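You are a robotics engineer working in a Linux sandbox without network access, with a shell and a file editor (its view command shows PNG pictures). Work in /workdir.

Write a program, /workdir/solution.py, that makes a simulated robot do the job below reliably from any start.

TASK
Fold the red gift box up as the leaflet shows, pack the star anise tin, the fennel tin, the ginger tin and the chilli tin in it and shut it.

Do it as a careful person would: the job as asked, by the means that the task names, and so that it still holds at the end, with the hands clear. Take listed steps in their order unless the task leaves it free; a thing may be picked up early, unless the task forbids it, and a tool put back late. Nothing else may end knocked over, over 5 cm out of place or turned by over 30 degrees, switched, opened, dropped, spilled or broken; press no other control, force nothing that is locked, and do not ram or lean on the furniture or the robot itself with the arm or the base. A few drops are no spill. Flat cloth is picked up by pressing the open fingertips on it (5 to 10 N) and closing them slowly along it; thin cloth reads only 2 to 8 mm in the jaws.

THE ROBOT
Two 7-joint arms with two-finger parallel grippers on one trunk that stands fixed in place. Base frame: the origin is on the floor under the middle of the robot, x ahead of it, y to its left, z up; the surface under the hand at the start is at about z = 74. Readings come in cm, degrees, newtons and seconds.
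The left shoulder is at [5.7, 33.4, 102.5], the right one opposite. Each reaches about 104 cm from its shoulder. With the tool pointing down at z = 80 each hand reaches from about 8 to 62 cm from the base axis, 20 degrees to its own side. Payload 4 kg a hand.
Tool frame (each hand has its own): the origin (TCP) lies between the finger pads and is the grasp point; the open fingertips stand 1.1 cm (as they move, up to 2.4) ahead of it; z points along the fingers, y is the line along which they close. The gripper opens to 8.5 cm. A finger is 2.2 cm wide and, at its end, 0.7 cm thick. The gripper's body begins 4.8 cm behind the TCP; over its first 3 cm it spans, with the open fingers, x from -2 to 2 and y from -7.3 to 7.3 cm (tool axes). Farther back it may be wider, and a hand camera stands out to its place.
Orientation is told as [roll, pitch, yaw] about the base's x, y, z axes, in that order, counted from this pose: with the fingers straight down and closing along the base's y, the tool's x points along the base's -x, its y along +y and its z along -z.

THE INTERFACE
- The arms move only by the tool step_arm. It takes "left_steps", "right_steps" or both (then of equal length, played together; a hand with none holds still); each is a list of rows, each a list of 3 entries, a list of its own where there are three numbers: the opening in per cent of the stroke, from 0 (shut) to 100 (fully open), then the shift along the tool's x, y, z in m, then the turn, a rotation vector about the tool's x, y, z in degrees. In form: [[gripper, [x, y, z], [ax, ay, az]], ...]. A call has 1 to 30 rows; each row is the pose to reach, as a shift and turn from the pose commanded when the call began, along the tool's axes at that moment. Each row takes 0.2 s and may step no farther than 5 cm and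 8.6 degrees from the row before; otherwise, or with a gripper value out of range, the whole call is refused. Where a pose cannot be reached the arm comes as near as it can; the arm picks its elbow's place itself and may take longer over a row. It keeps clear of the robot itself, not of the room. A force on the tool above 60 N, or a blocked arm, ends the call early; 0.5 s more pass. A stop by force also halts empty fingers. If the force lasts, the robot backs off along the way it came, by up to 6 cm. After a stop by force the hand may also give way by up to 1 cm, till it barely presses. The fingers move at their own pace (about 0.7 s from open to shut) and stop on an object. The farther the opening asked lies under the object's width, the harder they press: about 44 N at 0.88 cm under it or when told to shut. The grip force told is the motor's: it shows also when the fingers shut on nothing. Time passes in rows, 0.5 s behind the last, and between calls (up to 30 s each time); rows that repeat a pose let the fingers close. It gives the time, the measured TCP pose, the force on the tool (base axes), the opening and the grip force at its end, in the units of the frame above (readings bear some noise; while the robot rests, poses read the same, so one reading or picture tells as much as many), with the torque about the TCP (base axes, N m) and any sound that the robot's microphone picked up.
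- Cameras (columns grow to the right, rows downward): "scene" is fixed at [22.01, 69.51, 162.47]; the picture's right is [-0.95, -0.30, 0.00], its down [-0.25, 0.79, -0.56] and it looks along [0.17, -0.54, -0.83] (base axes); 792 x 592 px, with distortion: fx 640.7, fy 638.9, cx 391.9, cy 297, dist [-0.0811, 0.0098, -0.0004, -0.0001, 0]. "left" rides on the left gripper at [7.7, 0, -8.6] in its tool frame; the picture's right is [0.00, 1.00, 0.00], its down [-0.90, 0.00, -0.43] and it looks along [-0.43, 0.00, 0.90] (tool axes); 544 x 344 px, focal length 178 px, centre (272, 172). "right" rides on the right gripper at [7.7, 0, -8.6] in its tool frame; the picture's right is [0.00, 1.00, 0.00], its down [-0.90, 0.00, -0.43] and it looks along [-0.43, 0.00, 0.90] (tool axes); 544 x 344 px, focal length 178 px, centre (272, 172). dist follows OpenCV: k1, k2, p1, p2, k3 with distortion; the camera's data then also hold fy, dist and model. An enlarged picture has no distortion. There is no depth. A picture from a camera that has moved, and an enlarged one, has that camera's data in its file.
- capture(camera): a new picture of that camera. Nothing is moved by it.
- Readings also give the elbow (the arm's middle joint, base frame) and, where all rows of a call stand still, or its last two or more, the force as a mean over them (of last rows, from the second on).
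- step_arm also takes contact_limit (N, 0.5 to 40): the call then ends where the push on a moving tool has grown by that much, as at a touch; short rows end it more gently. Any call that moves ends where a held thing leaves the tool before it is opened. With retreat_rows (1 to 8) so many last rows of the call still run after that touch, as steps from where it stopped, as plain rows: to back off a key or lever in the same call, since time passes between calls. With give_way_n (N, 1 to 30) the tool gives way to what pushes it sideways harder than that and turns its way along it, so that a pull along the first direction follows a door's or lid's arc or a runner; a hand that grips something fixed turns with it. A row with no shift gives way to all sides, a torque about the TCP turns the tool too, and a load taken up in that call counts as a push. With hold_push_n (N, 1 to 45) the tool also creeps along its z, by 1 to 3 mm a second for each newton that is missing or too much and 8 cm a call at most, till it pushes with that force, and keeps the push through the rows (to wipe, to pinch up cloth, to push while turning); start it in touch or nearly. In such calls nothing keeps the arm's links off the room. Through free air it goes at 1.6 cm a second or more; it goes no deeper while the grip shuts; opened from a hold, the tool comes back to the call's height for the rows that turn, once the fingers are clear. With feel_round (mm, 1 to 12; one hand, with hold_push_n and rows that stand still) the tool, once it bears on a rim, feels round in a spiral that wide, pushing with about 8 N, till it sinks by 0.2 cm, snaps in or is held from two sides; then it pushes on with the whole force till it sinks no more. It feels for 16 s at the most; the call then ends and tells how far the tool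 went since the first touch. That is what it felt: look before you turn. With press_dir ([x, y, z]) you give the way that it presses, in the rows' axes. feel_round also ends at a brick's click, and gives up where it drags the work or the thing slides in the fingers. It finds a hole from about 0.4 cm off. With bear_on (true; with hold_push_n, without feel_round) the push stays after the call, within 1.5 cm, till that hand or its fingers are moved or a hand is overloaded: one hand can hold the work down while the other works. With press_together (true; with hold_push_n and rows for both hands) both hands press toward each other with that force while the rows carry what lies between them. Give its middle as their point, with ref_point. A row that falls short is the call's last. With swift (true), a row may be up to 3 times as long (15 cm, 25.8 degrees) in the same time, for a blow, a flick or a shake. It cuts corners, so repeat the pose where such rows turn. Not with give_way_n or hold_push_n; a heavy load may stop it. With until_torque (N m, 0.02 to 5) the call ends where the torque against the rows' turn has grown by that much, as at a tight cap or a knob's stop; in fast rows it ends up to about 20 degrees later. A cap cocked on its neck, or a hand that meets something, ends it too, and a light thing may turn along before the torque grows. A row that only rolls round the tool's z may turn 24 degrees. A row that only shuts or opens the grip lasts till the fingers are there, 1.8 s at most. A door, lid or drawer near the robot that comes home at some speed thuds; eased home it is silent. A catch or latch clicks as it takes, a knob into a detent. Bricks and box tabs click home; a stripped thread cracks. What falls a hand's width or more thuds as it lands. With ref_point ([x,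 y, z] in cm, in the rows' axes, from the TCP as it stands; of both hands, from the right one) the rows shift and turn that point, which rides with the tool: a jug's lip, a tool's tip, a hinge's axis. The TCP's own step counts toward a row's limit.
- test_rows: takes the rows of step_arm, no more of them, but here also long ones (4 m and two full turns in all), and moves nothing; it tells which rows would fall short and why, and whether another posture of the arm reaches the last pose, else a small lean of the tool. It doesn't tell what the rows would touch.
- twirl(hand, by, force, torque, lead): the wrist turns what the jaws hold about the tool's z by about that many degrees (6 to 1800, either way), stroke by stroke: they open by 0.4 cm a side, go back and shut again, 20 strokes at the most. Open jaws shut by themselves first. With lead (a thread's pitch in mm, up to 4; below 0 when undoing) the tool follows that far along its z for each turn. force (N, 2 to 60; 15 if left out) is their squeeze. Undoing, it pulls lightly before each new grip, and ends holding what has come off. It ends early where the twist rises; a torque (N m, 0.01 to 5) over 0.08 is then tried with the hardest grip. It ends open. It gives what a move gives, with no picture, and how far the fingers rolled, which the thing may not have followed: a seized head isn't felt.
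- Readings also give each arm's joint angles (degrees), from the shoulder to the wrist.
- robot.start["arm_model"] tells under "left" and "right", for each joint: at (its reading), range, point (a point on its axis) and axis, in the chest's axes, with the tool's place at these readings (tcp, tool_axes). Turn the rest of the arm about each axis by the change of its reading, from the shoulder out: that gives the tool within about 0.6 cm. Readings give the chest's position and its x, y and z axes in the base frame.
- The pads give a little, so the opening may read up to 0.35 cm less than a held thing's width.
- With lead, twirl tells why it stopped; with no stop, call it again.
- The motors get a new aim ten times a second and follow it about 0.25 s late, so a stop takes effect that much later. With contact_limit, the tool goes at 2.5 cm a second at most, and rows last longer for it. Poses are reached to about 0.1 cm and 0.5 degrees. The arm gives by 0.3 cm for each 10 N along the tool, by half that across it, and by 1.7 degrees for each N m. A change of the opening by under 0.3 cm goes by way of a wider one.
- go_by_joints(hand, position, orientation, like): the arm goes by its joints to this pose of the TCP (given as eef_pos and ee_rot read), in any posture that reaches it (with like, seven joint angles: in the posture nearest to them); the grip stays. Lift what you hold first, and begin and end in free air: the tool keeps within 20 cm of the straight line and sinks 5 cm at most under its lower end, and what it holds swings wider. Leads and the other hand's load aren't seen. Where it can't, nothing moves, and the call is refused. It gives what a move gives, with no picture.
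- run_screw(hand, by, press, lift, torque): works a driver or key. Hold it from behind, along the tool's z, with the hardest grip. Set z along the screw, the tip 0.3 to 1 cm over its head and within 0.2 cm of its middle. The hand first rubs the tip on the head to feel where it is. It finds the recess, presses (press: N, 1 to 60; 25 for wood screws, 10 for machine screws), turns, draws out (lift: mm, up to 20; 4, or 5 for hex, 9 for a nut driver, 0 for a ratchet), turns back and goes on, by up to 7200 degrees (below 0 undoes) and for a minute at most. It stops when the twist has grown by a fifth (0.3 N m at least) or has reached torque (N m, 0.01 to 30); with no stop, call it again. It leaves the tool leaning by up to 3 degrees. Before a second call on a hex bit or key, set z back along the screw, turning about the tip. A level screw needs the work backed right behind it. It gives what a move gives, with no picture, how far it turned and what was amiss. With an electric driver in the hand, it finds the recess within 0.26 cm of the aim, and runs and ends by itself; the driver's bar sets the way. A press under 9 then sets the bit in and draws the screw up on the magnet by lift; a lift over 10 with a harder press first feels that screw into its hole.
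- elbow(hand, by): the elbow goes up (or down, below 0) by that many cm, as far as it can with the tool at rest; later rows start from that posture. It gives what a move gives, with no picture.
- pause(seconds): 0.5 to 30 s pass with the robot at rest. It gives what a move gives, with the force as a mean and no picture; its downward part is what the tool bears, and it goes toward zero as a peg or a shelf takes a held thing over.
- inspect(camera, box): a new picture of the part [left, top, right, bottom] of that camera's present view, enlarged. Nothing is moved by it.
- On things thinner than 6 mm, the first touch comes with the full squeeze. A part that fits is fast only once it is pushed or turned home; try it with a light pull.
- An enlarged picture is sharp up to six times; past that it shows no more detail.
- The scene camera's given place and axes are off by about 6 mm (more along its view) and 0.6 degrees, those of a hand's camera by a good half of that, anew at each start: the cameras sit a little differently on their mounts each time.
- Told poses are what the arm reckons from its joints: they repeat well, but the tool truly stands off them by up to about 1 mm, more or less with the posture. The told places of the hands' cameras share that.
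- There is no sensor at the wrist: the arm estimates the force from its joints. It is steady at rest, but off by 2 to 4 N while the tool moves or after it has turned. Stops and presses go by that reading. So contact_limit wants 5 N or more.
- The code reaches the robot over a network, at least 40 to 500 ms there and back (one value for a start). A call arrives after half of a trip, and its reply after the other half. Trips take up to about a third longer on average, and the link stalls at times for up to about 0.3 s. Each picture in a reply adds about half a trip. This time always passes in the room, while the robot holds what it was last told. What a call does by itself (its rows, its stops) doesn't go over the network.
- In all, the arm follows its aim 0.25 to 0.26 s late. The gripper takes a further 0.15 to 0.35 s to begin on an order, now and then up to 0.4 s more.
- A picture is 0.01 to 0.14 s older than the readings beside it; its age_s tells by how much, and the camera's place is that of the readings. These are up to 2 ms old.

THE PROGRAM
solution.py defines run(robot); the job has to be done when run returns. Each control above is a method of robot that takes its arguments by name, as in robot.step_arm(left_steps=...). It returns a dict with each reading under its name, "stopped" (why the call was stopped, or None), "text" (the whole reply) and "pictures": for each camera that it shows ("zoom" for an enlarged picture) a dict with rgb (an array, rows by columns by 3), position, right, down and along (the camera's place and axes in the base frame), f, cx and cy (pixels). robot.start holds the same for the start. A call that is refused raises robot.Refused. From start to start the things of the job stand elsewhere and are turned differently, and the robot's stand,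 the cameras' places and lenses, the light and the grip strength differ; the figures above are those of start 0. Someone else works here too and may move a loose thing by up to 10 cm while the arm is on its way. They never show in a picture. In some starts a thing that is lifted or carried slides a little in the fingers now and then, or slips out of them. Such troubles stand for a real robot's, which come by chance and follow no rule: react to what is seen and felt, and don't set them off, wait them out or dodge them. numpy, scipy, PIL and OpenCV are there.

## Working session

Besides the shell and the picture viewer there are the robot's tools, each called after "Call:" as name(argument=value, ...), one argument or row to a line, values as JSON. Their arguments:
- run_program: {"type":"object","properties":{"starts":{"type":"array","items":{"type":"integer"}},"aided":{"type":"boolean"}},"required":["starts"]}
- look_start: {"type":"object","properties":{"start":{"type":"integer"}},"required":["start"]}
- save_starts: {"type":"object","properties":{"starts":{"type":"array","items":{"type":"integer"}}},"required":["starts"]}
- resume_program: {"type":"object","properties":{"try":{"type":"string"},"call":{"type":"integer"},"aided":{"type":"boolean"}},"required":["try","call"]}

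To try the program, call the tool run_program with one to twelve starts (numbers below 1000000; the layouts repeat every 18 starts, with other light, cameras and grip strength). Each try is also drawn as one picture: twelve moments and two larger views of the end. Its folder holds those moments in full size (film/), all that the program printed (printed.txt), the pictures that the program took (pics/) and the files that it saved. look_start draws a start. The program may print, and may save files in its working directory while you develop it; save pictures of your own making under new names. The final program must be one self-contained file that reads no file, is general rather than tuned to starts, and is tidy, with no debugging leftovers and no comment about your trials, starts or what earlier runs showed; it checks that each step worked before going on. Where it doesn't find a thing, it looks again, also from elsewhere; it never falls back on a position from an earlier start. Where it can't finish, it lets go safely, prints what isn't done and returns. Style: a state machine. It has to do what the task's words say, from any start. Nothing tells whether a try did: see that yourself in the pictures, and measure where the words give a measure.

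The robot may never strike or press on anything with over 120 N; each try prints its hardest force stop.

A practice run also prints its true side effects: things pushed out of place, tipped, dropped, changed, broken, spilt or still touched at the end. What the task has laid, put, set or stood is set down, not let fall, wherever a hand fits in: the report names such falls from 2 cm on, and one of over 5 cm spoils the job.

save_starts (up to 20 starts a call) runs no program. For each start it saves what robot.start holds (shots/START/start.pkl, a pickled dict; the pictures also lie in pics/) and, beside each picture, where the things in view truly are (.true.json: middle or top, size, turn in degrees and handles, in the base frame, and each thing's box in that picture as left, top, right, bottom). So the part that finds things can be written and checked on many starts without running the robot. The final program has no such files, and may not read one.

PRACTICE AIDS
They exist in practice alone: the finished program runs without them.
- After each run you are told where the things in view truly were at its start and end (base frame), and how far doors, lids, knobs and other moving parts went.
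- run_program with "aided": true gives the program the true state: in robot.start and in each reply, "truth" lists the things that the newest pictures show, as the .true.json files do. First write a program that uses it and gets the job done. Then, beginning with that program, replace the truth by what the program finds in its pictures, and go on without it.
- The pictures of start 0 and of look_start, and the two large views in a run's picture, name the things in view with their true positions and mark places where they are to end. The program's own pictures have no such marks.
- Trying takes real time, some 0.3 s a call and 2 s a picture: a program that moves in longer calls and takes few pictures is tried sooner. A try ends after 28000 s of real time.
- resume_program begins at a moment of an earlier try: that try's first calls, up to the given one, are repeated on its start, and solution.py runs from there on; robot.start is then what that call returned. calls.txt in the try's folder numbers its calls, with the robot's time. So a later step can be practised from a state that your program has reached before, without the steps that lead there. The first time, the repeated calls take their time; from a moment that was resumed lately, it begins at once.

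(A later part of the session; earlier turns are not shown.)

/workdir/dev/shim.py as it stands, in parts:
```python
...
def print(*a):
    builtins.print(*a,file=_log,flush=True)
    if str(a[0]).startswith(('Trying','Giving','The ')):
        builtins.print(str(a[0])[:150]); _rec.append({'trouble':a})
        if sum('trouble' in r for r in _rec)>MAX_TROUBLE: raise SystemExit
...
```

```bash
cd /workdir && cat src/6_job.py
```

```text
# -------------------------------------------------------- the state machine

class State(Enum):
    SURVEY = "find the blank and the tins"
    LOOK = "see how the box stands"
    FRONT_EDGE = "lift the front wall"
    FRONT_WALL = "crease the front wall"
    SLIDE = "slide the box to x {:.0f}, y {:.0f}"
    HANDLE = "lift a back ear"
    BACK_WALL = "raise the back wall"
    EAR = "fold the {} {} ear in"
    SIDE_WALL = "fold and lock the {} side wall"
    WING = "fold the {} lid wing"
    TUCK = "crease the tuck flap"
    TIN = "pack the {} tin"
    LID = "shut the lid"
    PRESS = "press the lid home"
    DONE = "done"


class Job(Folder):
    """Alternates between a step and a look that tells which step is due next."""

    ATTEMPTS = 6

    def __init__(self, robot):
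        super().__init__(robot)
        self.actions = {
            State.SURVEY: self.survey,
            State.LOOK: self.look,
            State.FRONT_EDGE: self.lift_front_wall,
            State.FRONT_WALL: self.crease_front_wall,
            State.SLIDE: self.slide,
            State.HANDLE: self.lift_back_ear,
            State.BACK_WALL: self.raise_back_wall,
            State.EAR: self.fold_ear,
            State.SIDE_WALL: self.fold_side_wall,
            State.WING: self.fold_wing,
            State.TUCK: self.crease_tuck,
            State.TIN: self.pack_tin,
            State.LID: self.shut_lid,
            State.PRESS: self.press_lid,
        }
        self.attempts = Counter()

    def at_place(self, x, y, steps):
        """The steps, led by a slide if the box is not at the place that they need."""
        off = np.hypot(self.box["x"] - x, self.box["y"] - y) > 2.5 or abs(wrap(self.box["yaw"] - FACING)) > 5
        return [(State.SLIDE, round(x), round(y))] + steps if steps and off else steps

    def steps_due(self):
        """What is left to do, in order, as states with their arguments."""
        if self.far_limit is None:
            return [(State.SURVEY,)]
        box = self.box
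        sides = [side for side in ("right", "left") if side not in self.locked]
        front = [(State.FRONT_EDGE,)] * (box["front"] < 36)
        front += [(State.FRONT_WALL,)] * (box["front"] < 76 and box["back"] < 10)
        back = [(State.HANDLE,)] * (box["left back ear"] < 30) + [(State.BACK_WALL,)]
        walls = [(State.EAR, side, end) for side in sides[::-1] for end in ("front", "back")
                 if box[f"{side} {end} ear"] < 74]
        walls += [(State.SIDE_WALL, side) for side in sides]
        rest = [(State.WING, side) for side in HANDS if box[side + " wing"] < 80]
        rest += [(State.TUCK,)] * (box["tuck"] < 30)
        rest += [(State.TIN, name) for name in TIN_COLOURS if name not in self.packed]
        rest += [(State.LID,)] * (box["lid"] < 68) + [(State.PRESS,)] * (box["lid"] < 87)

        # The box is folded well clear of the tins, and packed near them.
        tins_y = max(spot[1] for spot in self.tray_spots)
        fold_y = np.clip(tins_y + 34, 28.5, 31)
        pack_y = np.clip(tins_y + 20, 16, 18)
        return (front
                + self.at_place(np.clip(self.far_limit - 29.6, 31, 40), fold_y, back * (box["back"] < 45))
                + self.at_place(43, fold_y, walls) + self.at_place(44, pack_y, rest))

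    def run(self):
        state, *arguments = self.steps_due()[0]
        while state is not State.DONE:
            title = state.value.format(*arguments)
            self.attempts[title] += 1
            if self.attempts[title] > self.ATTEMPTS:
                left = [step.value.format(*more) for step, *more in self.steps_due()]
                print(f"Giving up: could not {title}. Not done: {'; '.join(left)}.")
                return
            try:
                self.actions[state](*arguments)
            except (Trouble, self.robot.Refused) as trouble:
                print(f"Trying to {title}: {trouble}")
                self.let_go()
                state, arguments = state if state is State.SURVEY else State.LOOK, ()
                continue
            if state in (State.SURVEY, State.LOOK):
                del self.attempts[title]
                state, *arguments = (self.steps_due() or [(State.DONE,)])[0]
            else:
                state, arguments = State.LOOK, ()
        print("The box is folded, packed and shut.")


def run(robot):
    Job(robot).run()
```

```bash
cd /workdir && python3 - <<'E'
import ast,re
s=open('solution.py').read()
t=ast.parse(s)
names=[]
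for n in ast.walk(t):
    if isinstance(n,ast.Import): names+= [a.asname or a.name for a in n.names]
    if isinstance(n,ast.ImportFrom): names+= [a.asname or a.name for a in n.names]
    if isinstance(n,(ast.FunctionDef,ast.ClassDef)): names.append(n.name)
for n in t.body:
    if isinstance(n,ast.Assign):
        for x in ast.walk(n.targets[0]):
            if isinstance(x,ast.Name): names.append(x.id)
for n in sorted(set(names)):
    c=len(re.findall(r'\b'+re.escape(n)+r'\b',s))
    if c<2: print('unused',n)
E
cp solution.py dev/final_a.py; md5sum solution.py
```

```text
unused BACKGROUND
fd9dec47f1155617501b3e5fcf3959b2  solution.py
```

```bash
cd /workdir && grep -n -B3 -A25 "BACKGROUND" src/*.py | cut -c1-160
```

```text
src/3_eyes.py-2-
src/3_eyes.py-3-PLACE = ("x", "y", "yaw")
src/3_eyes.py-4-FOLD_LIMITS = {"front": 97, "back": 97, "lid": 95}
src/3_eyes.py:5:BACKGROUND, CUT_EDGE, FIRST_FACE = 0, 1, 2
src/3_eyes.py-6-
src/3_eyes.py-7-
src/3_eyes.py-8-def sample(image, pixels):
src/3_eyes.py-9-    """The image's values at a 2-D array of pixel positions."""
src/3_eyes.py-10-    return cv2.remap(image, pixels.astype(np.float32), None, cv2.INTER_LINEAR)
src/3_eyes.py-11-
src/3_eyes.py-12-
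src/3_eyes.py-13-class View:
src/3_eyes.py-14-    """A picture from a hand camera; the mount holds that camera's error in place and turn."""
src/3_eyes.py-15-
src/3_eyes.py-16-    def __init__(self, picture, mount, blockers):
src/3_eyes.py-17-        self.mount = mount
src/3_eyes.py-18-        self.told_place = np.array(picture["position"], float)
src/3_eyes.py-19-        self.told_axes = np.array([picture[key] for key in ("right", "down", "along")], float).T
src/3_eyes.py-20-        self.focal = picture["f"]
src/3_eyes.py-21-        self.centre = np.array([picture["cx"], picture["cy"]]) - 0.5
src/3_eyes.py-22-        self.rgb = cv2.GaussianBlur(np.asarray(picture["rgb"], np.float32), (0, 0), 0.6) + 4
src/3_eyes.py-23-        self.paleness = np.minimum(self.rgb[..., 1] / self.rgb[..., 0], 0.95)
src/3_eyes.py-24-        self.red = np.clip((0.8 - self.paleness) / 0.18, 0, 1)
src/3_eyes.py-25-        self.clear = self.unblocked(*blockers)
src/3_eyes.py-26-
src/3_eyes.py-27-    def camera(self):
src/3_eyes.py-28-        return (self.told_place + self.told_axes @ self.mount[:3],
src/3_eyes.py-29-                self.told_axes @ from_rotvec(self.mount[3:]))
src/3_eyes.py-30-
```

Call:
run_program(
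  starts=[101,103,104,105,108,109,110,111,112,114,116,125],
  aided=false,
)

```text
start 101: the program ran to its end; ended at 1302 s after 439 calls; force stops 0; side effects: none; picture: runs/067_start101/film.png
truly, at the start (base frame, cm): red gift box middle [41.9, 4.0, 74.1], turned -45.0 degrees; star anise tin middle [33.6, -34.6, 76.0], turned -145.0 degrees; red gift box inside top [42.2, 4.3, 74.3], turned -45.0 degrees; fennel tin middle [36.9, -27.5, 76.0], turned -120.0 degrees; ginger tin middle [26.5, -31.4, 76.0], turned -95.0 degrees; chilli tin middle [29.8, -24.3, 76.0], turned -70.0 degrees; red gift box front wall middle [35.5, -2.5, 74.1], turned to 0.0 degrees (shut 90.0, open 0.0); red gift box right front ear middle [44.6, -11.4, 74.1], turned to -0.0 degrees (shut 90.0, open 0.0); red gift box left front ear middle [26.5, 6.5, 74.1], turned to -0.0 degrees (shut 90.0, open 0.0); red gift box right outer wall middle [51.5, -5.4, 74.1], turned to 0.0 degrees (shut 90.0, open 0.0); red gift box left outer wall middle [32.4, 13.4, 74.1], turned to 0.0 degrees (shut 90.0, open 0.0); red gift box back wall middle [48.4, 10.6, 74.1], turned to -0.0 degrees (shut 90.0, open 0.0); red gift box right wall top middle [53.9, -7.7, 74.1], turned to 0.0 degrees (shut 90.0, open 0.0); red gift box left wall top middle [30.0, 15.8, 74.1], turned to 0.0 degrees (shut 90.0, open 0.0); red gift box right back ear middle [57.4, 1.6, 74.1], turned to 0.0 degrees (shut 90.0, open 0.0); red gift box left back ear middle [39.2, 19.4, 74.1], turned to 0.0 degrees (shut 90.0, open 0.0)
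truly, at the end (base frame, cm): red gift box right wall top middle [43.9, 6.4, 80.2], turned to 91.4 degrees (shut 90.0, open 0.0); red gift box left wall top middle [44.2, 26.4, 80.2], turned to 92.2 degrees (shut 90.0, open 0.0); red gift box right front ear middle [40.4, 6.4, 77.2], turned to 89.5 degrees (shut 90.0, open 0.0); red gift box right outer wall middle [43.9, 6.0, 77.2], turned to 89.5 degrees (shut 90.0, open 0.0); red gift box right lid wing middle [43.9, 7.3, 77.8], turned to 92.0 degrees (shut 90.0, open 0.0); red gift box right inner wall middle [43.9, 6.8, 77.2], turned to 87.9 degrees (shut 90.0, open 0.0); red gift box left front ear middle [40.7, 26.5, 77.2], turned to 89.5 degrees (shut 90.0, open 0.0); red gift box left lid wing middle [44.2, 25.6, 77.8], turned to 89.8 degrees (shut 90.0, open 0.0); red gift box left outer wall middle [44.2, 26.7, 77.2], turned to 89.6 degrees (shut 90.0, open 0.0); red gift box left inner wall middle [44.2, 26.0, 77.2], turned to 87.1 degrees (shut 90.0, open 0.0); red gift box lid middle [44.1, 16.4, 80.0], turned to 90.9 degrees (shut 90.0, open 0.0); red gift box front wall middle [37.8, 16.5, 77.2], turned to 87.7 degrees (shut 90.0, open 0.0); red gift box tuck flap middle [38.2, 16.5, 77.1], turned to 88.6 degrees (shut 90.0, open 0.0); red gift box back wall middle [50.1, 16.3, 77.2], turned to 91.3 degrees (shut 90.0, open 0.0); spice tray middle [31.7, -29.5, 74.6], turned -115.0 degrees; leaflet middle [79.0, 16.8, 87.3], turned -100.0 degrees
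truly, parts that move: red gift box front wall turns from 90 (shut) to 0 (open) degrees: 0 at the start, 0 to 162.1 on the way, 87.7 at the end; red gift box right front ear turns from 90 (shut) to 0 (open) degrees: -0 at the start, -77.2 to 153.2 on the way, 89.5 at the end; red gift box left front ear turns from 90 (shut) to 0 (open) degrees: -0 at the start, -77.2 to 159.3 on the way, 89.5 at the end; red gift box right outer wall turns from 90 (shut) to 0 (open) degrees: 0 at the start, -0.1 to 90.5 on the way, 89.5 at the end; red gift box left outer wall turns from 90 (shut) to 0 (open) degrees: 0 at the start, 0 to 90.5 on the way, 89.6 at the end; red gift box back wall turns from 90 (shut) to 0 (open) degrees: -0 at the start, -0.1 to 91.3 on the way, 91.3 at the end; red gift box right wall top turns from 90 (shut) to 0 (open) degrees: 0 at the start, -0.7 to 97.9 on the way, 91.4 at the end; red gift box left wall top turns from 90 (shut) to 0 (open) degrees: 0 at the start, -0.8 to 99.3 on the way, 92.2 at the end
The box is folded, packed and shut.

start 103: the program ran to its end; ended at 1246 s after 455 calls; force stops 0; side effects: none; picture: runs/067_start103/film.png
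truly, at the start (base frame, cm): red gift box middle [39.1, 8.7, 74.1], turned -106.0 degrees; star anise tin middle [43.8, -35.4, 76.0], turned -126.0 degrees; red gift box inside top [39.5, 8.6, 74.3], turned -106.0 degrees; fennel tin middle [44.6, -27.6, 76.0], turned -101.0 degrees; ginger tin middle [36.0, -34.6, 76.0], turned -76.0 degrees; chilli tin middle [36.8, -26.8, 76.0], turned -51.0 degrees; red gift box right outer wall middle [35.4, -4.2, 74.1], turned to 0.0 degrees (shut 90.0, open 0.0); red t-shirt middle [68.8, -38.3, 78.8], its own corners (two of the hem, then the upper outer ends) [[78.2, -37.4, 74.7], [67.8, -40.2, 74.6], [76.9, -25.3, 75.6], [75.7, -44.2, 74.5]], the middle of its top edge [57.8, -35.0, 74.9], 12% lying open; red gift box right wall top middle [34.5, -7.4, 74.1], turned to 0.0 degrees (shut 90.0, open 0.0); red gift box right back ear middle [44.3, -6.0, 74.1], turned to 0.0 degrees (shut 90.0, open 0.0); red gift box right front ear middle [26.9, -1.0, 74.1], turned to -0.0 degrees (shut 90.0, open 0.0); red gift box right inner wall middle [33.6, -10.6, 74.1], turned to 0.0 degrees (shut 90.0, open 0.0); red gift box back wall middle [48.0, 6.2, 74.1], turned to -0.0 degrees (shut 90.0, open 0.0); red gift box front wall middle [30.3, 11.2, 74.1], turned to 0.0 degrees (shut 90.0, open 0.0); red gift box right lid wing middle [53.6, -7.3, 74.1], turned to 0.0 degrees (shut 90.0, open 0.0); red gift box lid middle [56.7, 3.7, 74.1], turned to -0.0 degrees (shut 90.0, open 0.0)
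truly, at the end (base frame, cm): red gift box middle [44.0, 16.0, 74.1], turned -90.0 degrees; red gift box right wall top middle [44.0, 6.0, 80.2], turned to 90.6 degrees (shut 90.0, open 0.0); red gift box left wall top middle [44.1, 26.0, 80.2], turned to 92.4 degrees (shut 90.0, open 0.0); red gift box right lid wing middle [44.0, 6.8, 77.9], turned to 89.6 degrees (shut 90.0, open 0.0); red gift box right front ear middle [40.5, 6.0, 77.2], turned to 89.5 degrees (shut 90.0, open 0.0); red gift box right outer wall middle [44.0, 5.6, 77.2], turned to 89.5 degrees (shut 90.0, open 0.0); red gift box right inner wall middle [44.0, 6.4, 77.2], turned to 88.7 degrees (shut 90.0, open 0.0); red gift box left lid wing middle [44.0, 25.2, 77.9], turned to 89.0 degrees (shut 90.0, open 0.0); red gift box left front ear middle [40.5, 26.0, 77.2], turned to 89.5 degrees (shut 90.0, open 0.0); red gift box left outer wall middle [44.1, 26.4, 77.2], turned to 89.6 degrees (shut 90.0, open 0.0); red gift box left inner wall middle [44.1, 25.6, 77.2], turned to 87.0 degrees (shut 90.0, open 0.0); red gift box lid middle [44.1, 16.0, 80.2], turned to 89.5 degrees (shut 90.0, open 0.0); red gift box tuck flap middle [38.1, 16.0, 77.4], turned to 90.0 degrees (shut 90.0, open 0.0); red gift box front wall middle [37.7, 16.0, 77.2], turned to 87.2 degrees (shut 90.0, open 0.0); red gift box back wall middle [50.1, 16.0, 77.2], turned to 91.2 degrees (shut 90.0, open 0.0); spice tray middle [40.3, -31.1, 74.6], turned -96.0 degrees
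truly, parts that move: red gift box right outer wall turns from 90 (shut) to 0 (open) degrees: 0 at the start, -1.1 to 90.5 on the way, 89.5 at the end; red gift box right wall top turns from 90 (shut) to 0 (open) degrees: 0 at the start, -0.7 to 98.5 on the way, 90.6 at the end; red gift box right back ear turns from 90 (shut) to 0 (open) degrees: 0 at the start, -5 to 156.2 on the way, 89.6 at the end; red gift box right front ear turns from 90 (shut) to 0 (open) degrees: -0 at the start, -75.5 to 152.8 on the way, 89.5 at the end; red gift box right inner wall turns from 90 (shut) to 0 (open) degrees: 0 at the start, 0 to 110.2 on the way, 88.7 at the end; red gift box back wall turns from 90 (shut) to 0 (open) degrees: -0 at the start, -0.1 to 91.2 on the way, 91.2 at the end; red gift box front wall turns from 90 (shut) to 0 (open) degrees: 0 at the start, 0 to 161.6 on the way, 87.2 at the end; red gift box right lid wing turns from 90 (shut) to 0 (open) degrees: 0 at the start, 0 to 163.7 on the way, 89.6 at the end
Trying to pack the chilli tin: the tin is no longer where it was
The box is folded, packed and shut.

start 104: the program ran to its end; ended at 1193 s after 439 calls; force stops 0; side effects: none; picture: runs/067_start104/film.png
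truly, at the start (base frame, cm): red gift box middle [34.9, 22.2, 74.1], turned -102.0 degrees; star anise tin middle [44.7, -19.0, 76.0], turned -94.0 degrees; red gift box inside top [35.3, 22.2, 74.3], turned -102.0 degrees; fennel tin middle [41.3, -12.1, 76.0], turned -69.0 degrees; ginger tin middle [37.7, -22.5, 76.0], turned -44.0 degrees; chilli tin middle [34.3, -15.5, 76.0], turned -19.0 degrees; red gift box lid middle [52.7, 18.5, 74.1], turned to -0.0 degrees (shut 90.0, open 0.0); red gift box back wall middle [43.9, 20.4, 74.1], turned to -0.0 degrees (shut 90.0, open 0.0); red gift box tuck flap middle [61.2, 16.7, 74.1], turned to -0.0 degrees (shut 90.0, open 0.0); red gift box right lid wing middle [50.5, 7.3, 74.1], turned to 0.0 degrees (shut 90.0, open 0.0); red gift box left lid wing middle [55.2, 29.7, 74.1], turned to 0.0 degrees (shut 90.0, open 0.0); red gift box right back ear middle [41.1, 7.9, 74.1], turned to 0.0 degrees (shut 90.0, open 0.0); spice tray middle [39.5, -17.3, 74.6], turned -64.0 degrees; red gift box left back ear middle [46.4, 32.8, 74.1], turned to 0.0 degrees (shut 90.0, open 0.0); red t-shirt middle [68.8, -33.2, 78.8], its own corners (two of the hem, then the upper outer ends) [[78.2, -32.4, 74.7], [67.8, -35.1, 74.6], [76.9, -20.3, 75.6], [75.7, -39.2, 74.5]], the middle of its top edge [57.8, -30.0, 74.9], 12% lying open; red gift box right outer wall middle [32.1, 9.1, 74.1], turned to 0.0 degrees (shut 90.0, open 0.0)
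truly, at the end (base frame, cm): red gift box middle [44.0, 16.2, 74.1], turned -90.0 degrees; red gift box right wall top middle [44.0, 6.2, 80.2], turned to 91.1 degrees (shut 90.0, open 0.0); red gift box left wall top middle [44.1, 26.2, 80.2], turned to 92.0 degrees (shut 90.0, open 0.0); red gift box right lid wing middle [44.0, 7.0, 77.8], turned to 89.0 degrees (shut 90.0, open 0.0); red gift box right front ear middle [40.5, 6.2, 77.2], turned to 89.5 degrees (shut 90.0, open 0.0); red gift box right outer wall middle [44.0, 5.9, 77.2], turned to 89.5 degrees (shut 90.0, open 0.0); red gift box left front ear middle [40.5, 26.2, 77.2], turned to 89.5 degrees (shut 90.0, open 0.0); red gift box left lid wing middle [44.0, 25.3, 77.8], turned to 92.6 degrees (shut 90.0, open 0.0); red gift box left outer wall middle [44.1, 26.6, 77.2], turned to 89.6 degrees (shut 90.0, open 0.0); red gift box left inner wall middle [44.1, 25.8, 77.2], turned to 87.4 degrees (shut 90.0, open 0.0); red gift box lid middle [44.1, 16.2, 80.1], turned to 90.6 degrees (shut 90.0, open 0.0); spice tray middle [39.5, -17.3, 74.6], turned -64.0 degrees; red gift box tuck flap middle [38.1, 16.2, 77.1], turned to 88.9 degrees (shut 90.0, open 0.0); red gift box front wall middle [37.7, 16.2, 77.2], turned to 86.9 degrees (shut 90.0, open 0.0); red gift box back wall middle [50.1, 16.2, 77.2], turned to 91.2 degrees (shut 90.0, open 0.0)
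truly, parts that move: red gift box lid turns from 90 (shut) to 0 (open) degrees: -0 at the start, -42.6 to 90.6 on the way, 90.6 at the end; red gift box back wall turns from 90 (shut) to 0 (open) degrees: -0 at the start, -0.1 to 91.3 on the way, 91.2 at the end; red gift box tuck flap turns from 90 (shut) to 0 (open) degrees: -0 at the start, -0 to 111 on the way, 88.9 at the end; red gift box right lid wing turns from 90 (shut) to 0 (open) degrees: 0 at the start, 0 to 164.1 on the way, 89 at the end; red gift box left lid wing turns from 90 (shut) to 0 (open) degrees: 0 at the start, 0 to 164.2 on the way, 92.6 at the end; red gift box right back ear turns from 90 (shut) to 0 (open) degrees: 0 at the start, -5.1 to 154.8 on the way, 89.6 at the end; red gift box left back ear turns from 90 (shut) to 0 (open) degrees: 0 at the start, -24.8 to 155 on the way, 89.5 at the end; red gift box right outer wall turns from 90 (shut) to 0 (open) degrees: 0 at the start, -0.1 to 90.5 on the way, 89.5 at the end
The box is folded, packed and shut.

start 105: the program ran to its end; ended at 1214 s after 440 calls; force stops 0; side effects: none; picture: runs/067_start105/film.png
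truly, at the start (base frame, cm): red gift box middle [44.1, 18.1, 74.1], turned -76.0 degrees; star anise tin middle [44.7, -22.9, 76.0], turned -9.0 degrees; red gift box inside top [44.5, 18.2, 74.3], turned -76.0 degrees; fennel tin middle [37.4, -25.7, 76.0], turned 16.0 degrees; ginger tin middle [47.5, -30.2, 76.0], turned 41.0 degrees; chilli tin middle [40.2, -33.0, 76.0], turned 66.0 degrees; red gift box back wall middle [53.0, 20.4, 74.1], turned to -0.0 degrees (shut 90.0, open 0.0); red gift box right back ear middle [56.0, 8.0, 74.1], turned to 0.0 degrees (shut 90.0, open 0.0); red gift box right outer wall middle [47.4, 5.1, 74.1], turned to 0.0 degrees (shut 90.0, open 0.0); spice tray middle [42.4, -28.0, 74.6], turned 21.0 degrees; red gift box right lid wing middle [64.7, 11.5, 74.1], turned to 0.0 degrees (shut 90.0, open 0.0); red gift box right wall top middle [48.3, 1.8, 74.1], turned to 0.0 degrees (shut 90.0, open 0.0); red gift box lid middle [61.8, 22.6, 74.1], turned to 0.0 degrees (shut 90.0, open 0.0); red gift box right inner wall middle [49.1, -1.4, 74.1], turned to 0.0 degrees (shut 90.0, open 0.0); red gift box right front ear middle [38.5, 3.5, 74.1], turned to -0.0 degrees (shut 90.0, open 0.0); red gift box front wall middle [35.2, 15.8, 74.1], turned to 0.0 degrees (shut 90.0, open 0.0)
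truly, at the end (base frame, cm): red gift box middle [44.1, 16.9, 74.1], turned -90.0 degrees; red gift box right wall top middle [44.1, 6.8, 80.2], turned to 91.7 degrees (shut 90.0, open 0.0); red gift box left wall top middle [44.1, 26.9, 80.2], turned to 92.1 degrees (shut 90.0, open 0.0); red gift box right front ear middle [40.5, 6.8, 77.2], turned to 89.5 degrees (shut 90.0, open 0.0); red gift box right outer wall middle [44.1, 6.5, 77.2], turned to 89.5 degrees (shut 90.0, open 0.0); red gift box right lid wing middle [44.1, 7.7, 77.8], turned to 90.7 degrees (shut 90.0, open 0.0); red gift box right inner wall middle [44.1, 7.2, 77.2], turned to 87.6 degrees (shut 90.0, open 0.0); red gift box left front ear middle [40.5, 26.9, 77.2], turned to 89.5 degrees (shut 90.0, open 0.0); red gift box left lid wing middle [44.1, 26.0, 77.8], turned to 90.8 degrees (shut 90.0, open 0.0); red gift box left outer wall middle [44.1, 27.2, 77.2], turned to 89.6 degrees (shut 90.0, open 0.0); red gift box left inner wall middle [44.1, 26.5, 77.2], turned to 87.2 degrees (shut 90.0, open 0.0); red gift box lid middle [44.1, 16.9, 80.0], turned to 91.0 degrees (shut 90.0, open 0.0); red gift box front wall middle [37.8, 16.9, 77.2], turned to 87.1 degrees (shut 90.0, open 0.0); red gift box tuck flap middle [38.2, 16.9, 77.1], turned to 88.5 degrees (shut 90.0, open 0.0); red gift box back wall middle [50.2, 16.8, 77.2], turned to 91.2 degrees (shut 90.0, open 0.0); spice tray middle [42.4, -28.0, 74.6], turned 21.0 degrees
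truly, parts that move: red gift box back wall turns from 90 (shut) to 0 (open) degrees: -0 at the start, -0.1 to 91.2 on the way, 91.2 at the end; red gift box right back ear turns from 90 (shut) to 0 (open) degrees: 0 at the start, -5.1 to 157 on the way, 89.6 at the end; red gift box right outer wall turns from 90 (shut) to 0 (open) degrees: 0 at the start, -0.1 to 90.5 on the way, 89.5 at the end; red gift box right lid wing turns from 90 (shut) to 0 (open) degrees: 0 at the start, 0 to 164.8 on the way, 90.7 at the end; red gift box right wall top turns from 90 (shut) to 0 (open) degrees: 0 at the start, -0.7 to 97.9 on the way, 91.7 at the end; red gift box lid turns from 90 (shut) to 0 (open) degrees: 0 at the start, -39.5 to 91 on the way, 91 at the end; red gift box right inner wall turns from 90 (shut) to 0 (open) degrees: 0 at the start, 0 to 111.3 on the way, 87.6 at the end; red gift box right front ear turns from 90 (shut) to 0 (open) degrees: -0 at the start, -74.9 to 153.1 on the way, 89.5 at the end
The box is folded, packed and shut.

start 108: the program ran to its end; ended at 1175 s after 440 calls; force stops 0; side effects: none; picture: runs/067_start108/film.png
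truly, at the start (base frame, cm): red gift box middle [38.5, 24.1, 74.1], turned -105.0 degrees; star anise tin middle [36.9, -6.5, 76.0], turned -14.0 degrees; red gift box inside top [38.9, 24.0, 74.3], turned -105.0 degrees; fennel tin middle [29.4, -8.6, 76.0], turned 11.0 degrees; ginger tin middle [39.0, -14.0, 76.0], turned 36.0 degrees; chilli tin middle [31.5, -16.1, 76.0], turned 61.0 degrees; red t-shirt middle [68.8, -28.3, 78.8], its own corners (two of the hem, then the upper outer ends) [[78.2, -27.4, 74.7], [67.8, -30.2, 74.6], [76.9, -15.3, 75.6], [75.7, -34.2, 74.5]], the middle of its top edge [57.8, -25.0, 74.9], 12% lying open; red gift box left back ear middle [50.6, 34.0, 74.1], turned to 0.0 degrees (shut 90.0, open 0.0); red gift box back wall middle [47.4, 21.6, 74.1], turned to -0.0 degrees (shut 90.0, open 0.0); spice tray middle [34.2, -11.3, 74.6], turned 16.0 degrees; red gift box left lid wing middle [59.2, 30.3, 74.1], turned to 0.0 degrees (shut 90.0, open 0.0); red gift box lid middle [56.1, 19.3, 74.1], turned to -0.0 degrees (shut 90.0, open 0.0); red gift box left outer wall middle [42.0, 37.0, 74.1], turned to 0.0 degrees (shut 90.0, open 0.0); red gift box left wall top middle [42.9, 40.3, 74.1], turned to 0.0 degrees (shut 90.0, open 0.0); red gift box left inner wall middle [43.8, 43.5, 74.1], turned to 0.0 degrees (shut 90.0, open 0.0); red gift box tuck flap middle [64.5, 17.0, 74.1], turned to -0.0 degrees (shut 90.0, open 0.0)
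truly, at the end (base frame, cm): red gift box middle [44.0, 16.2, 74.1], turned -91.0 degrees; red gift box right wall top middle [43.9, 6.2, 80.2], turned to 91.3 degrees (shut 90.0, open 0.0); red gift box left wall top middle [44.1, 26.2, 80.2], turned to 91.9 degrees (shut 90.0, open 0.0); red gift box right lid wing middle [43.9, 6.9, 77.8], turned to 89.1 degrees (shut 90.0, open 0.0); red gift box right front ear middle [40.4, 6.2, 77.2], turned to 89.5 degrees (shut 90.0, open 0.0); red gift box right outer wall middle [43.9, 5.8, 77.2], turned to 89.5 degrees (shut 90.0, open 0.0); red gift box left lid wing middle [44.1, 25.4, 77.8], turned to 89.3 degrees (shut 90.0, open 0.0); red gift box left front ear middle [40.6, 26.2, 77.2], turned to 89.5 degrees (shut 90.0, open 0.0); red gift box left outer wall middle [44.1, 26.5, 77.2], turned to 89.6 degrees (shut 90.0, open 0.0); red gift box left inner wall middle [44.1, 25.8, 77.2], turned to 87.4 degrees (shut 90.0, open 0.0); red gift box lid middle [44.1, 16.2, 80.1], turned to 90.3 degrees (shut 90.0, open 0.0); spice tray middle [34.2, -11.3, 74.6], turned 16.0 degrees; red gift box tuck flap middle [38.1, 16.2, 77.2], turned to 89.2 degrees (shut 90.0, open 0.0); red gift box front wall middle [37.7, 16.2, 77.2], turned to 86.6 degrees (shut 90.0, open 0.0); red gift box back wall middle [50.1, 16.1, 77.2], turned to 91.2 degrees (shut 90.0, open 0.0); red t-shirt middle [68.8, -28.3, 78.8], its own corners (two of the hem, then the upper outer ends) [[78.2, -27.4, 74.7], [67.8, -30.2, 74.6], [76.9, -15.3, 75.6], [75.7, -34.2, 74.5]], the middle of its top edge [57.8, -25.0, 74.9], 12% lying open
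truly, parts that move: red gift box left back ear turns from 90 (shut) to 0 (open) degrees: 0 at the start, -25.4 to 154.4 on the way, 89.5 at the end; red gift box back wall turns from 90 (shut) to 0 (open) degrees: -0 at the start, -0.1 to 91.2 on the way, 91.2 at the end; red gift box left lid wing turns from 90 (shut) to 0 (open) degrees: 0 at the start, 0 to 163.6 on the way, 89.3 at the end; red gift box lid turns from 90 (shut) to 0 (open) degrees: -0 at the start, -39.6 to 90.3 on the way, 90.3 at the end; red gift box left outer wall turns from 90 (shut) to 0 (open) degrees: 0 at the start, -0.1 to 90.5 on the way, 89.6 at the end; red gift box left wall top turns from 90 (shut) to 0 (open) degrees: 0 at the start, -0.7 to 96.4 on the way, 91.9 at the end; red gift box left inner wall turns from 90 (shut) to 0 (open) degrees: 0 at the start, 0 to 110.9 on the way, 87.4 at the end; red gift box tuck flap turns from 90 (shut) to 0 (open) degrees: -0 at the start, -0.5 to 108.8 on the way, 89.2 at the end
The right arm keeps its posture: it found no way there; nothing moved
The box is folded, packed and shut.

start 109: the program ran to its end; ended at 1152 s after 440 calls; force stops 0; side effects: none; picture: runs/067_start109/film.png
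truly, at the start (base frame, cm): red gift box middle [44.5, 18.3, 74.1], turned -59.0 degrees; star anise tin middle [46.5, -30.0, 76.0], turned -102.0 degrees; red gift box inside top [44.8, 18.5, 74.3], turned -59.0 degrees; fennel tin middle [44.0, -22.6, 76.0], turned -77.0 degrees; ginger tin middle [39.1, -32.4, 76.0], turned -52.0 degrees; chilli tin middle [36.6, -25.0, 76.0], turned -27.0 degrees; red gift box right outer wall middle [51.5, 6.8, 74.1], turned to 0.0 degrees (shut 90.0, open 0.0); red gift box right back ear middle [58.9, 12.1, 74.1], turned to 0.0 degrees (shut 90.0, open 0.0); red gift box right wall top middle [53.2, 4.0, 74.1], turned to 0.0 degrees (shut 90.0, open 0.0); red gift box back wall middle [52.3, 23.1, 74.1], turned to -0.0 degrees (shut 90.0, open 0.0); red gift box right inner wall middle [55.0, 1.1, 74.1], turned to 0.0 degrees (shut 90.0, open 0.0); red gift box right front ear middle [43.4, 2.7, 74.1], turned to -0.0 degrees (shut 90.0, open 0.0); red gift box right lid wing middle [66.1, 18.1, 74.1], turned to 0.0 degrees (shut 90.0, open 0.0); spice tray middle [41.6, -27.5, 74.6], turned -72.0 degrees; red gift box front wall middle [36.6, 13.5, 74.1], turned to 0.0 degrees (shut 90.0, open 0.0); red gift box lid middle [60.0, 27.8, 74.1], turned to -0.0 degrees (shut 90.0, open 0.0)
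truly, at the end (base frame, cm): red gift box middle [44.0, 16.1, 74.1], turned -90.0 degrees; red gift box right wall top middle [43.9, 6.1, 80.2], turned to 91.3 degrees (shut 90.0, open 0.0); red gift box left wall top middle [44.1, 26.1, 80.2], turned to 92.0 degrees (shut 90.0, open 0.0); red gift box right lid wing middle [43.9, 6.9, 77.9], turned to 89.1 degrees (shut 90.0, open 0.0); red gift box right front ear middle [40.3, 6.1, 77.2], turned to 89.5 degrees (shut 90.0, open 0.0); red gift box right outer wall middle [43.9, 5.8, 77.2], turned to 89.5 degrees (shut 90.0, open 0.0); red gift box right inner wall middle [43.9, 6.5, 77.2], turned to 88.0 degrees (shut 90.0, open 0.0); red gift box left lid wing middle [44.1, 25.4, 77.9], turned to 89.0 degrees (shut 90.0, open 0.0); red gift box left front ear middle [40.5, 26.2, 77.2], turned to 89.5 degrees (shut 90.0, open 0.0); red gift box left outer wall middle [44.1, 26.5, 77.2], turned to 89.6 degrees (shut 90.0, open 0.0); red gift box left inner wall middle [44.1, 25.8, 77.2], turned to 87.4 degrees (shut 90.0, open 0.0); red gift box lid middle [44.0, 16.1, 80.1], turned to 89.7 degrees (shut 90.0, open 0.0); red gift box tuck flap middle [38.1, 16.2, 77.3], turned to 89.7 degrees (shut 90.0, open 0.0); red gift box front wall middle [37.7, 16.2, 77.2], turned to 86.2 degrees (shut 90.0, open 0.0); red gift box back wall middle [50.1, 16.1, 77.2], turned to 91.2 degrees (shut 90.0, open 0.0); spice tray middle [41.6, -27.5, 74.6], turned -72.0 degrees
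truly, parts that move: red gift box right outer wall turns from 90 (shut) to 0 (open) degrees: 0 at the start, -0.2 to 91.1 on the way, 89.5 at the end; red gift box right back ear turns from 90 (shut) to 0 (open) degrees: 0 at the start, -4.6 to 156.4 on the way, 89.6 at the end; red gift box right wall top turns from 90 (shut) to 0 (open) degrees: 0 at the start, -0.7 to 97.9 on the way, 91.3 at the end; red gift box back wall turns from 90 (shut) to 0 (open) degrees: -0 at the start, -0.1 to 91.2 on the way, 91.2 at the end; red gift box right inner wall turns from 90 (shut) to 0 (open) degrees: 0 at the start, 0 to 111.1 on the way, 88 at the end; red gift box right front ear turns from 90 (shut) to 0 (open) degrees: -0 at the start, -74.5 to 152.2 on the way, 89.5 at the end; red gift box right lid wing turns from 90 (shut) to 0 (open) degrees: 0 at the start, -0.3 to 165.5 on the way, 89.1 at the end; red gift box front wall turns from 90 (shut) to 0 (open) degrees: 0 at the start, 0 to 161.3 on the way, 86.2 at the end
The box is folded, packed and shut.

start 110: the program ran to its end; ended at 1215 s after 438 calls; force stops 0; side effects: none; picture: runs/067_start110/film.png
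truly, at the start (base frame, cm): red gift box middle [33.5, 16.3, 74.1], turned -82.0 degrees; star anise tin middle [32.7, -30.1, 76.0], turned -170.0 degrees; red gift box inside top [33.9, 16.3, 74.3], turned -82.0 degrees; fennel tin middle [38.6, -25.1, 76.0], turned -145.0 degrees; ginger tin middle [27.6, -24.2, 76.0], turned -120.0 degrees; chilli tin middle [33.6, -19.2, 76.0], turned -95.0 degrees; red gift box right lid wing middle [53.3, 7.5, 74.1], turned to 0.0 degrees (shut 90.0, open 0.0); red gift box lid middle [51.6, 18.9, 74.1], turned to -0.0 degrees (shut 90.0, open 0.0); red gift box right back ear middle [44.3, 5.0, 74.1], turned to 0.0 degrees (shut 90.0, open 0.0); red gift box tuck flap middle [60.2, 20.1, 74.1], turned to -0.0 degrees (shut 90.0, open 0.0); red gift box back wall middle [42.6, 17.6, 74.1], turned to -0.0 degrees (shut 90.0, open 0.0); red t-shirt middle [63.8, -33.2, 78.8], its own corners (two of the hem, then the upper outer ends) [[73.2, -32.4, 74.7], [62.8, -35.1, 74.6], [71.9, -20.3, 75.6], [70.7, -39.2, 74.5]], the middle of its top edge [52.8, -30.0, 74.9], 12% lying open; spice tray middle [33.1, -24.6, 74.6], turned -140.0 degrees; leaflet middle [77.8, 21.2, 87.3], turned -85.0 degrees; red gift box right outer wall middle [35.4, 3.0, 74.1], turned to 0.0 degrees (shut 90.0, open 0.0); red gift box right wall top middle [35.9, -0.3, 74.1], turned to 0.0 degrees (shut 90.0, open 0.0)
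truly, at the end (base frame, cm): red gift box middle [44.0, 16.3, 74.1], turned -90.0 degrees; red gift box right wall top middle [44.0, 6.3, 80.2], turned to 91.1 degrees (shut 90.0, open 0.0); red gift box left wall top middle [44.0, 26.3, 80.2], turned to 91.9 degrees (shut 90.0, open 0.0); red gift box right lid wing middle [43.9, 7.0, 77.8], turned to 89.3 degrees (shut 90.0, open 0.0); red gift box right front ear middle [40.4, 6.3, 77.2], turned to 89.5 degrees (shut 90.0, open 0.0); red gift box right outer wall middle [44.0, 5.9, 77.2], turned to 89.5 degrees (shut 90.0, open 0.0); red gift box left lid wing middle [44.0, 25.5, 77.8], turned to 89.0 degrees (shut 90.0, open 0.0); red gift box left front ear middle [40.5, 26.3, 77.2], turned to 89.5 degrees (shut 90.0, open 0.0); red gift box left outer wall middle [44.0, 26.6, 77.2], turned to 89.6 degrees (shut 90.0, open 0.0); red gift box left inner wall middle [44.0, 25.9, 77.2], turned to 87.4 degrees (shut 90.0, open 0.0); red gift box lid middle [44.0, 16.3, 80.1], turned to 90.6 degrees (shut 90.0, open 0.0); red gift box tuck flap middle [38.1, 16.3, 77.2], turned to 89.0 degrees (shut 90.0, open 0.0); red gift box front wall middle [37.7, 16.3, 77.2], turned to 87.4 degrees (shut 90.0, open 0.0); red gift box back wall middle [50.1, 16.3, 77.2], turned to 91.3 degrees (shut 90.0, open 0.0); spice tray middle [33.1, -24.6, 74.6], turned -140.0 degrees; leaflet middle [77.8, 21.2, 87.3], turned -85.0 degrees
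truly, parts that move: red gift box right lid wing turns from 90 (shut) to 0 (open) degrees: 0 at the start, 0 to 163.5 on the way, 89.3 at the end; red gift box lid turns from 90 (shut) to 0 (open) degrees: -0 at the start, -40.8 to 90.6 on the way, 90.6 at the end; red gift box right back ear turns from 90 (shut) to 0 (open) degrees: 0 at the start, -4.9 to 155.1 on the way, 89.6 at the end; red gift box tuck flap turns from 90 (shut) to 0 (open) degrees: -0 at the start, -1 to 109.5 on the way, 89 at the end; red gift box back wall turns from 90 (shut) to 0 (open) degrees: -0 at the start, -0.1 to 91.3 on the way, 91.3 at the end; red gift box right outer wall turns from 90 (shut) to 0 (open) degrees: 0 at the start, -0.1 to 90.5 on the way, 89.5 at the end; red gift box right wall top turns from 90 (shut) to 0 (open) degrees: 0 at the start, -0.7 to 98.2 on the way, 91.1 at the end; red gift box left lid wing turns from 90 (shut) to 0 (open) degrees: 0 at the start, 0 to 163.3 on the way, 89 at the end
The box is folded, packed and shut.

start 111: the program ran to its end; ended at 1193 s after 447 calls; force stops 0; side effects: none; picture: runs/067_start111/film.png
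truly, at the start (base frame, cm): red gift box middle [47.7, 26.7, 74.1], turned 35.0 degrees; star anise tin middle [42.5, -29.5, 76.0], turned -118.0 degrees; red gift box inside top [47.5, 27.0, 74.3], turned 35.0 degrees; fennel tin middle [42.1, -21.7, 76.0], turned -93.0 degrees; ginger tin middle [34.7, -29.8, 76.0], turned -68.0 degrees; chilli tin middle [34.4, -22.0, 76.0], turned -43.0 degrees; red t-shirt middle [63.8, -28.2, 78.8], its own corners (two of the hem, then the upper outer ends) [[73.2, -27.4, 74.7], [62.8, -30.1, 74.6], [71.9, -15.3, 75.6], [70.7, -34.2, 74.5]], the middle of its top edge [52.8, -25.0, 74.9], 12% lying open; red gift box front wall middle [53.0, 19.2, 74.1], turned to 0.0 degrees (shut 90.0, open 0.0); red gift box left front ear middle [42.5, 12.0, 74.1], turned to -0.0 degrees (shut 90.0, open 0.0); red gift box left outer wall middle [36.7, 19.0, 74.1], turned to 0.0 degrees (shut 90.0, open 0.0); red gift box right front ear middle [63.3, 26.6, 74.1], turned to -0.0 degrees (shut 90.0, open 0.0); red gift box back wall middle [42.4, 34.2, 74.1], turned to -0.0 degrees (shut 90.0, open 0.0); red gift box right outer wall middle [58.7, 34.4, 74.1], turned to 0.0 degrees (shut 90.0, open 0.0); red gift box left wall top middle [34.0, 17.1, 74.1], turned to 0.0 degrees (shut 90.0, open 0.0); spice tray middle [38.4, -25.8, 74.6], turned -88.0 degrees; red gift box left back ear middle [32.1, 26.8, 74.1], turned to 0.0 degrees (shut 90.0, open 0.0)
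truly, at the end (base frame, cm): red gift box middle [44.0, 16.1, 74.1], turned -90.0 degrees; red gift box right wall top middle [43.9, 6.1, 80.3], turned to 89.9 degrees (shut 90.0, open 0.0); red gift box left wall top middle [44.0, 26.2, 80.2], turned to 93.3 degrees (shut 90.0, open 0.0); red gift box left lid wing middle [44.0, 25.3, 77.9], turned to 91.2 degrees (shut 90.0, open 0.0); red gift box right lid wing middle [43.9, 7.0, 77.9], turned to 92.1 degrees (shut 90.0, open 0.0); red gift box right front ear middle [40.3, 6.1, 77.3], turned to 89.5 degrees (shut 90.0, open 0.0); red gift box right outer wall middle [43.9, 5.8, 77.2], turned to 89.5 degrees (shut 90.0, open 0.0); red gift box left outer wall middle [44.0, 26.5, 77.2], turned to 89.5 degrees (shut 90.0, open 0.0); red gift box right inner wall middle [43.9, 6.5, 77.3], turned to 89.5 degrees (shut 90.0, open 0.0); red gift box left inner wall middle [44.0, 25.8, 77.2], turned to 86.1 degrees (shut 90.0, open 0.0); red gift box left front ear middle [35.2, 27.4, 76.9], turned to -63.7 degrees (shut 90.0, open 0.0); red gift box lid middle [44.0, 16.1, 80.1], turned to 90.0 degrees (shut 90.0, open 0.0); red gift box tuck flap middle [38.1, 16.2, 77.3], turned to 89.4 degrees (shut 90.0, open 0.0); red gift box front wall middle [37.6, 16.2, 77.2], turned to 85.8 degrees (shut 90.0, open 0.0); red gift box back wall middle [50.1, 16.1, 77.2], turned to 91.2 degrees (shut 90.0, open 0.0); spice tray middle [38.4, -25.8, 74.6], turned -88.0 degrees
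truly, parts that move: red gift box front wall turns from 90 (shut) to 0 (open) degrees: 0 at the start, 0 to 161 on the way, 85.8 at the end; red gift box left front ear turns from 90 (shut) to 0 (open) degrees: -0 at the start, -73.7 to -0 on the way, -63.7 at the end; red gift box left outer wall turns from 90 (shut) to 0 (open) degrees: 0 at the start, -0.1 to 90.6 on the way, 89.5 at the end; red gift box right front ear turns from 90 (shut) to 0 (open) degrees: -0 at the start, -73.7 to 150.6 on the way, 89.5 at the end; red gift box back wall turns from 90 (shut) to 0 (open) degrees: -0 at the start, -0.1 to 91.2 on the way, 91.2 at the end; red gift box right outer wall turns from 90 (shut) to 0 (open) degrees: 0 at the start, -0.1 to 91.5 on the way, 89.5 at the end; red gift box left wall top turns from 90 (shut) to 0 (open) degrees: 0 at the start, -0.8 to 99.2 on the way, 93.3 at the end; red gift box left back ear turns from 90 (shut) to 0 (open) degrees: 0 at the start, -24.5 to 156.8 on the way, 89.5 at the end
Trying to pack the ginger tin: the tin is no longer where it was
The box is folded, packed and shut.

start 112: the program ran to its end; ended at 1362 s after 441 calls; force stops 0; side effects: none; picture: runs/067_start112/film.png
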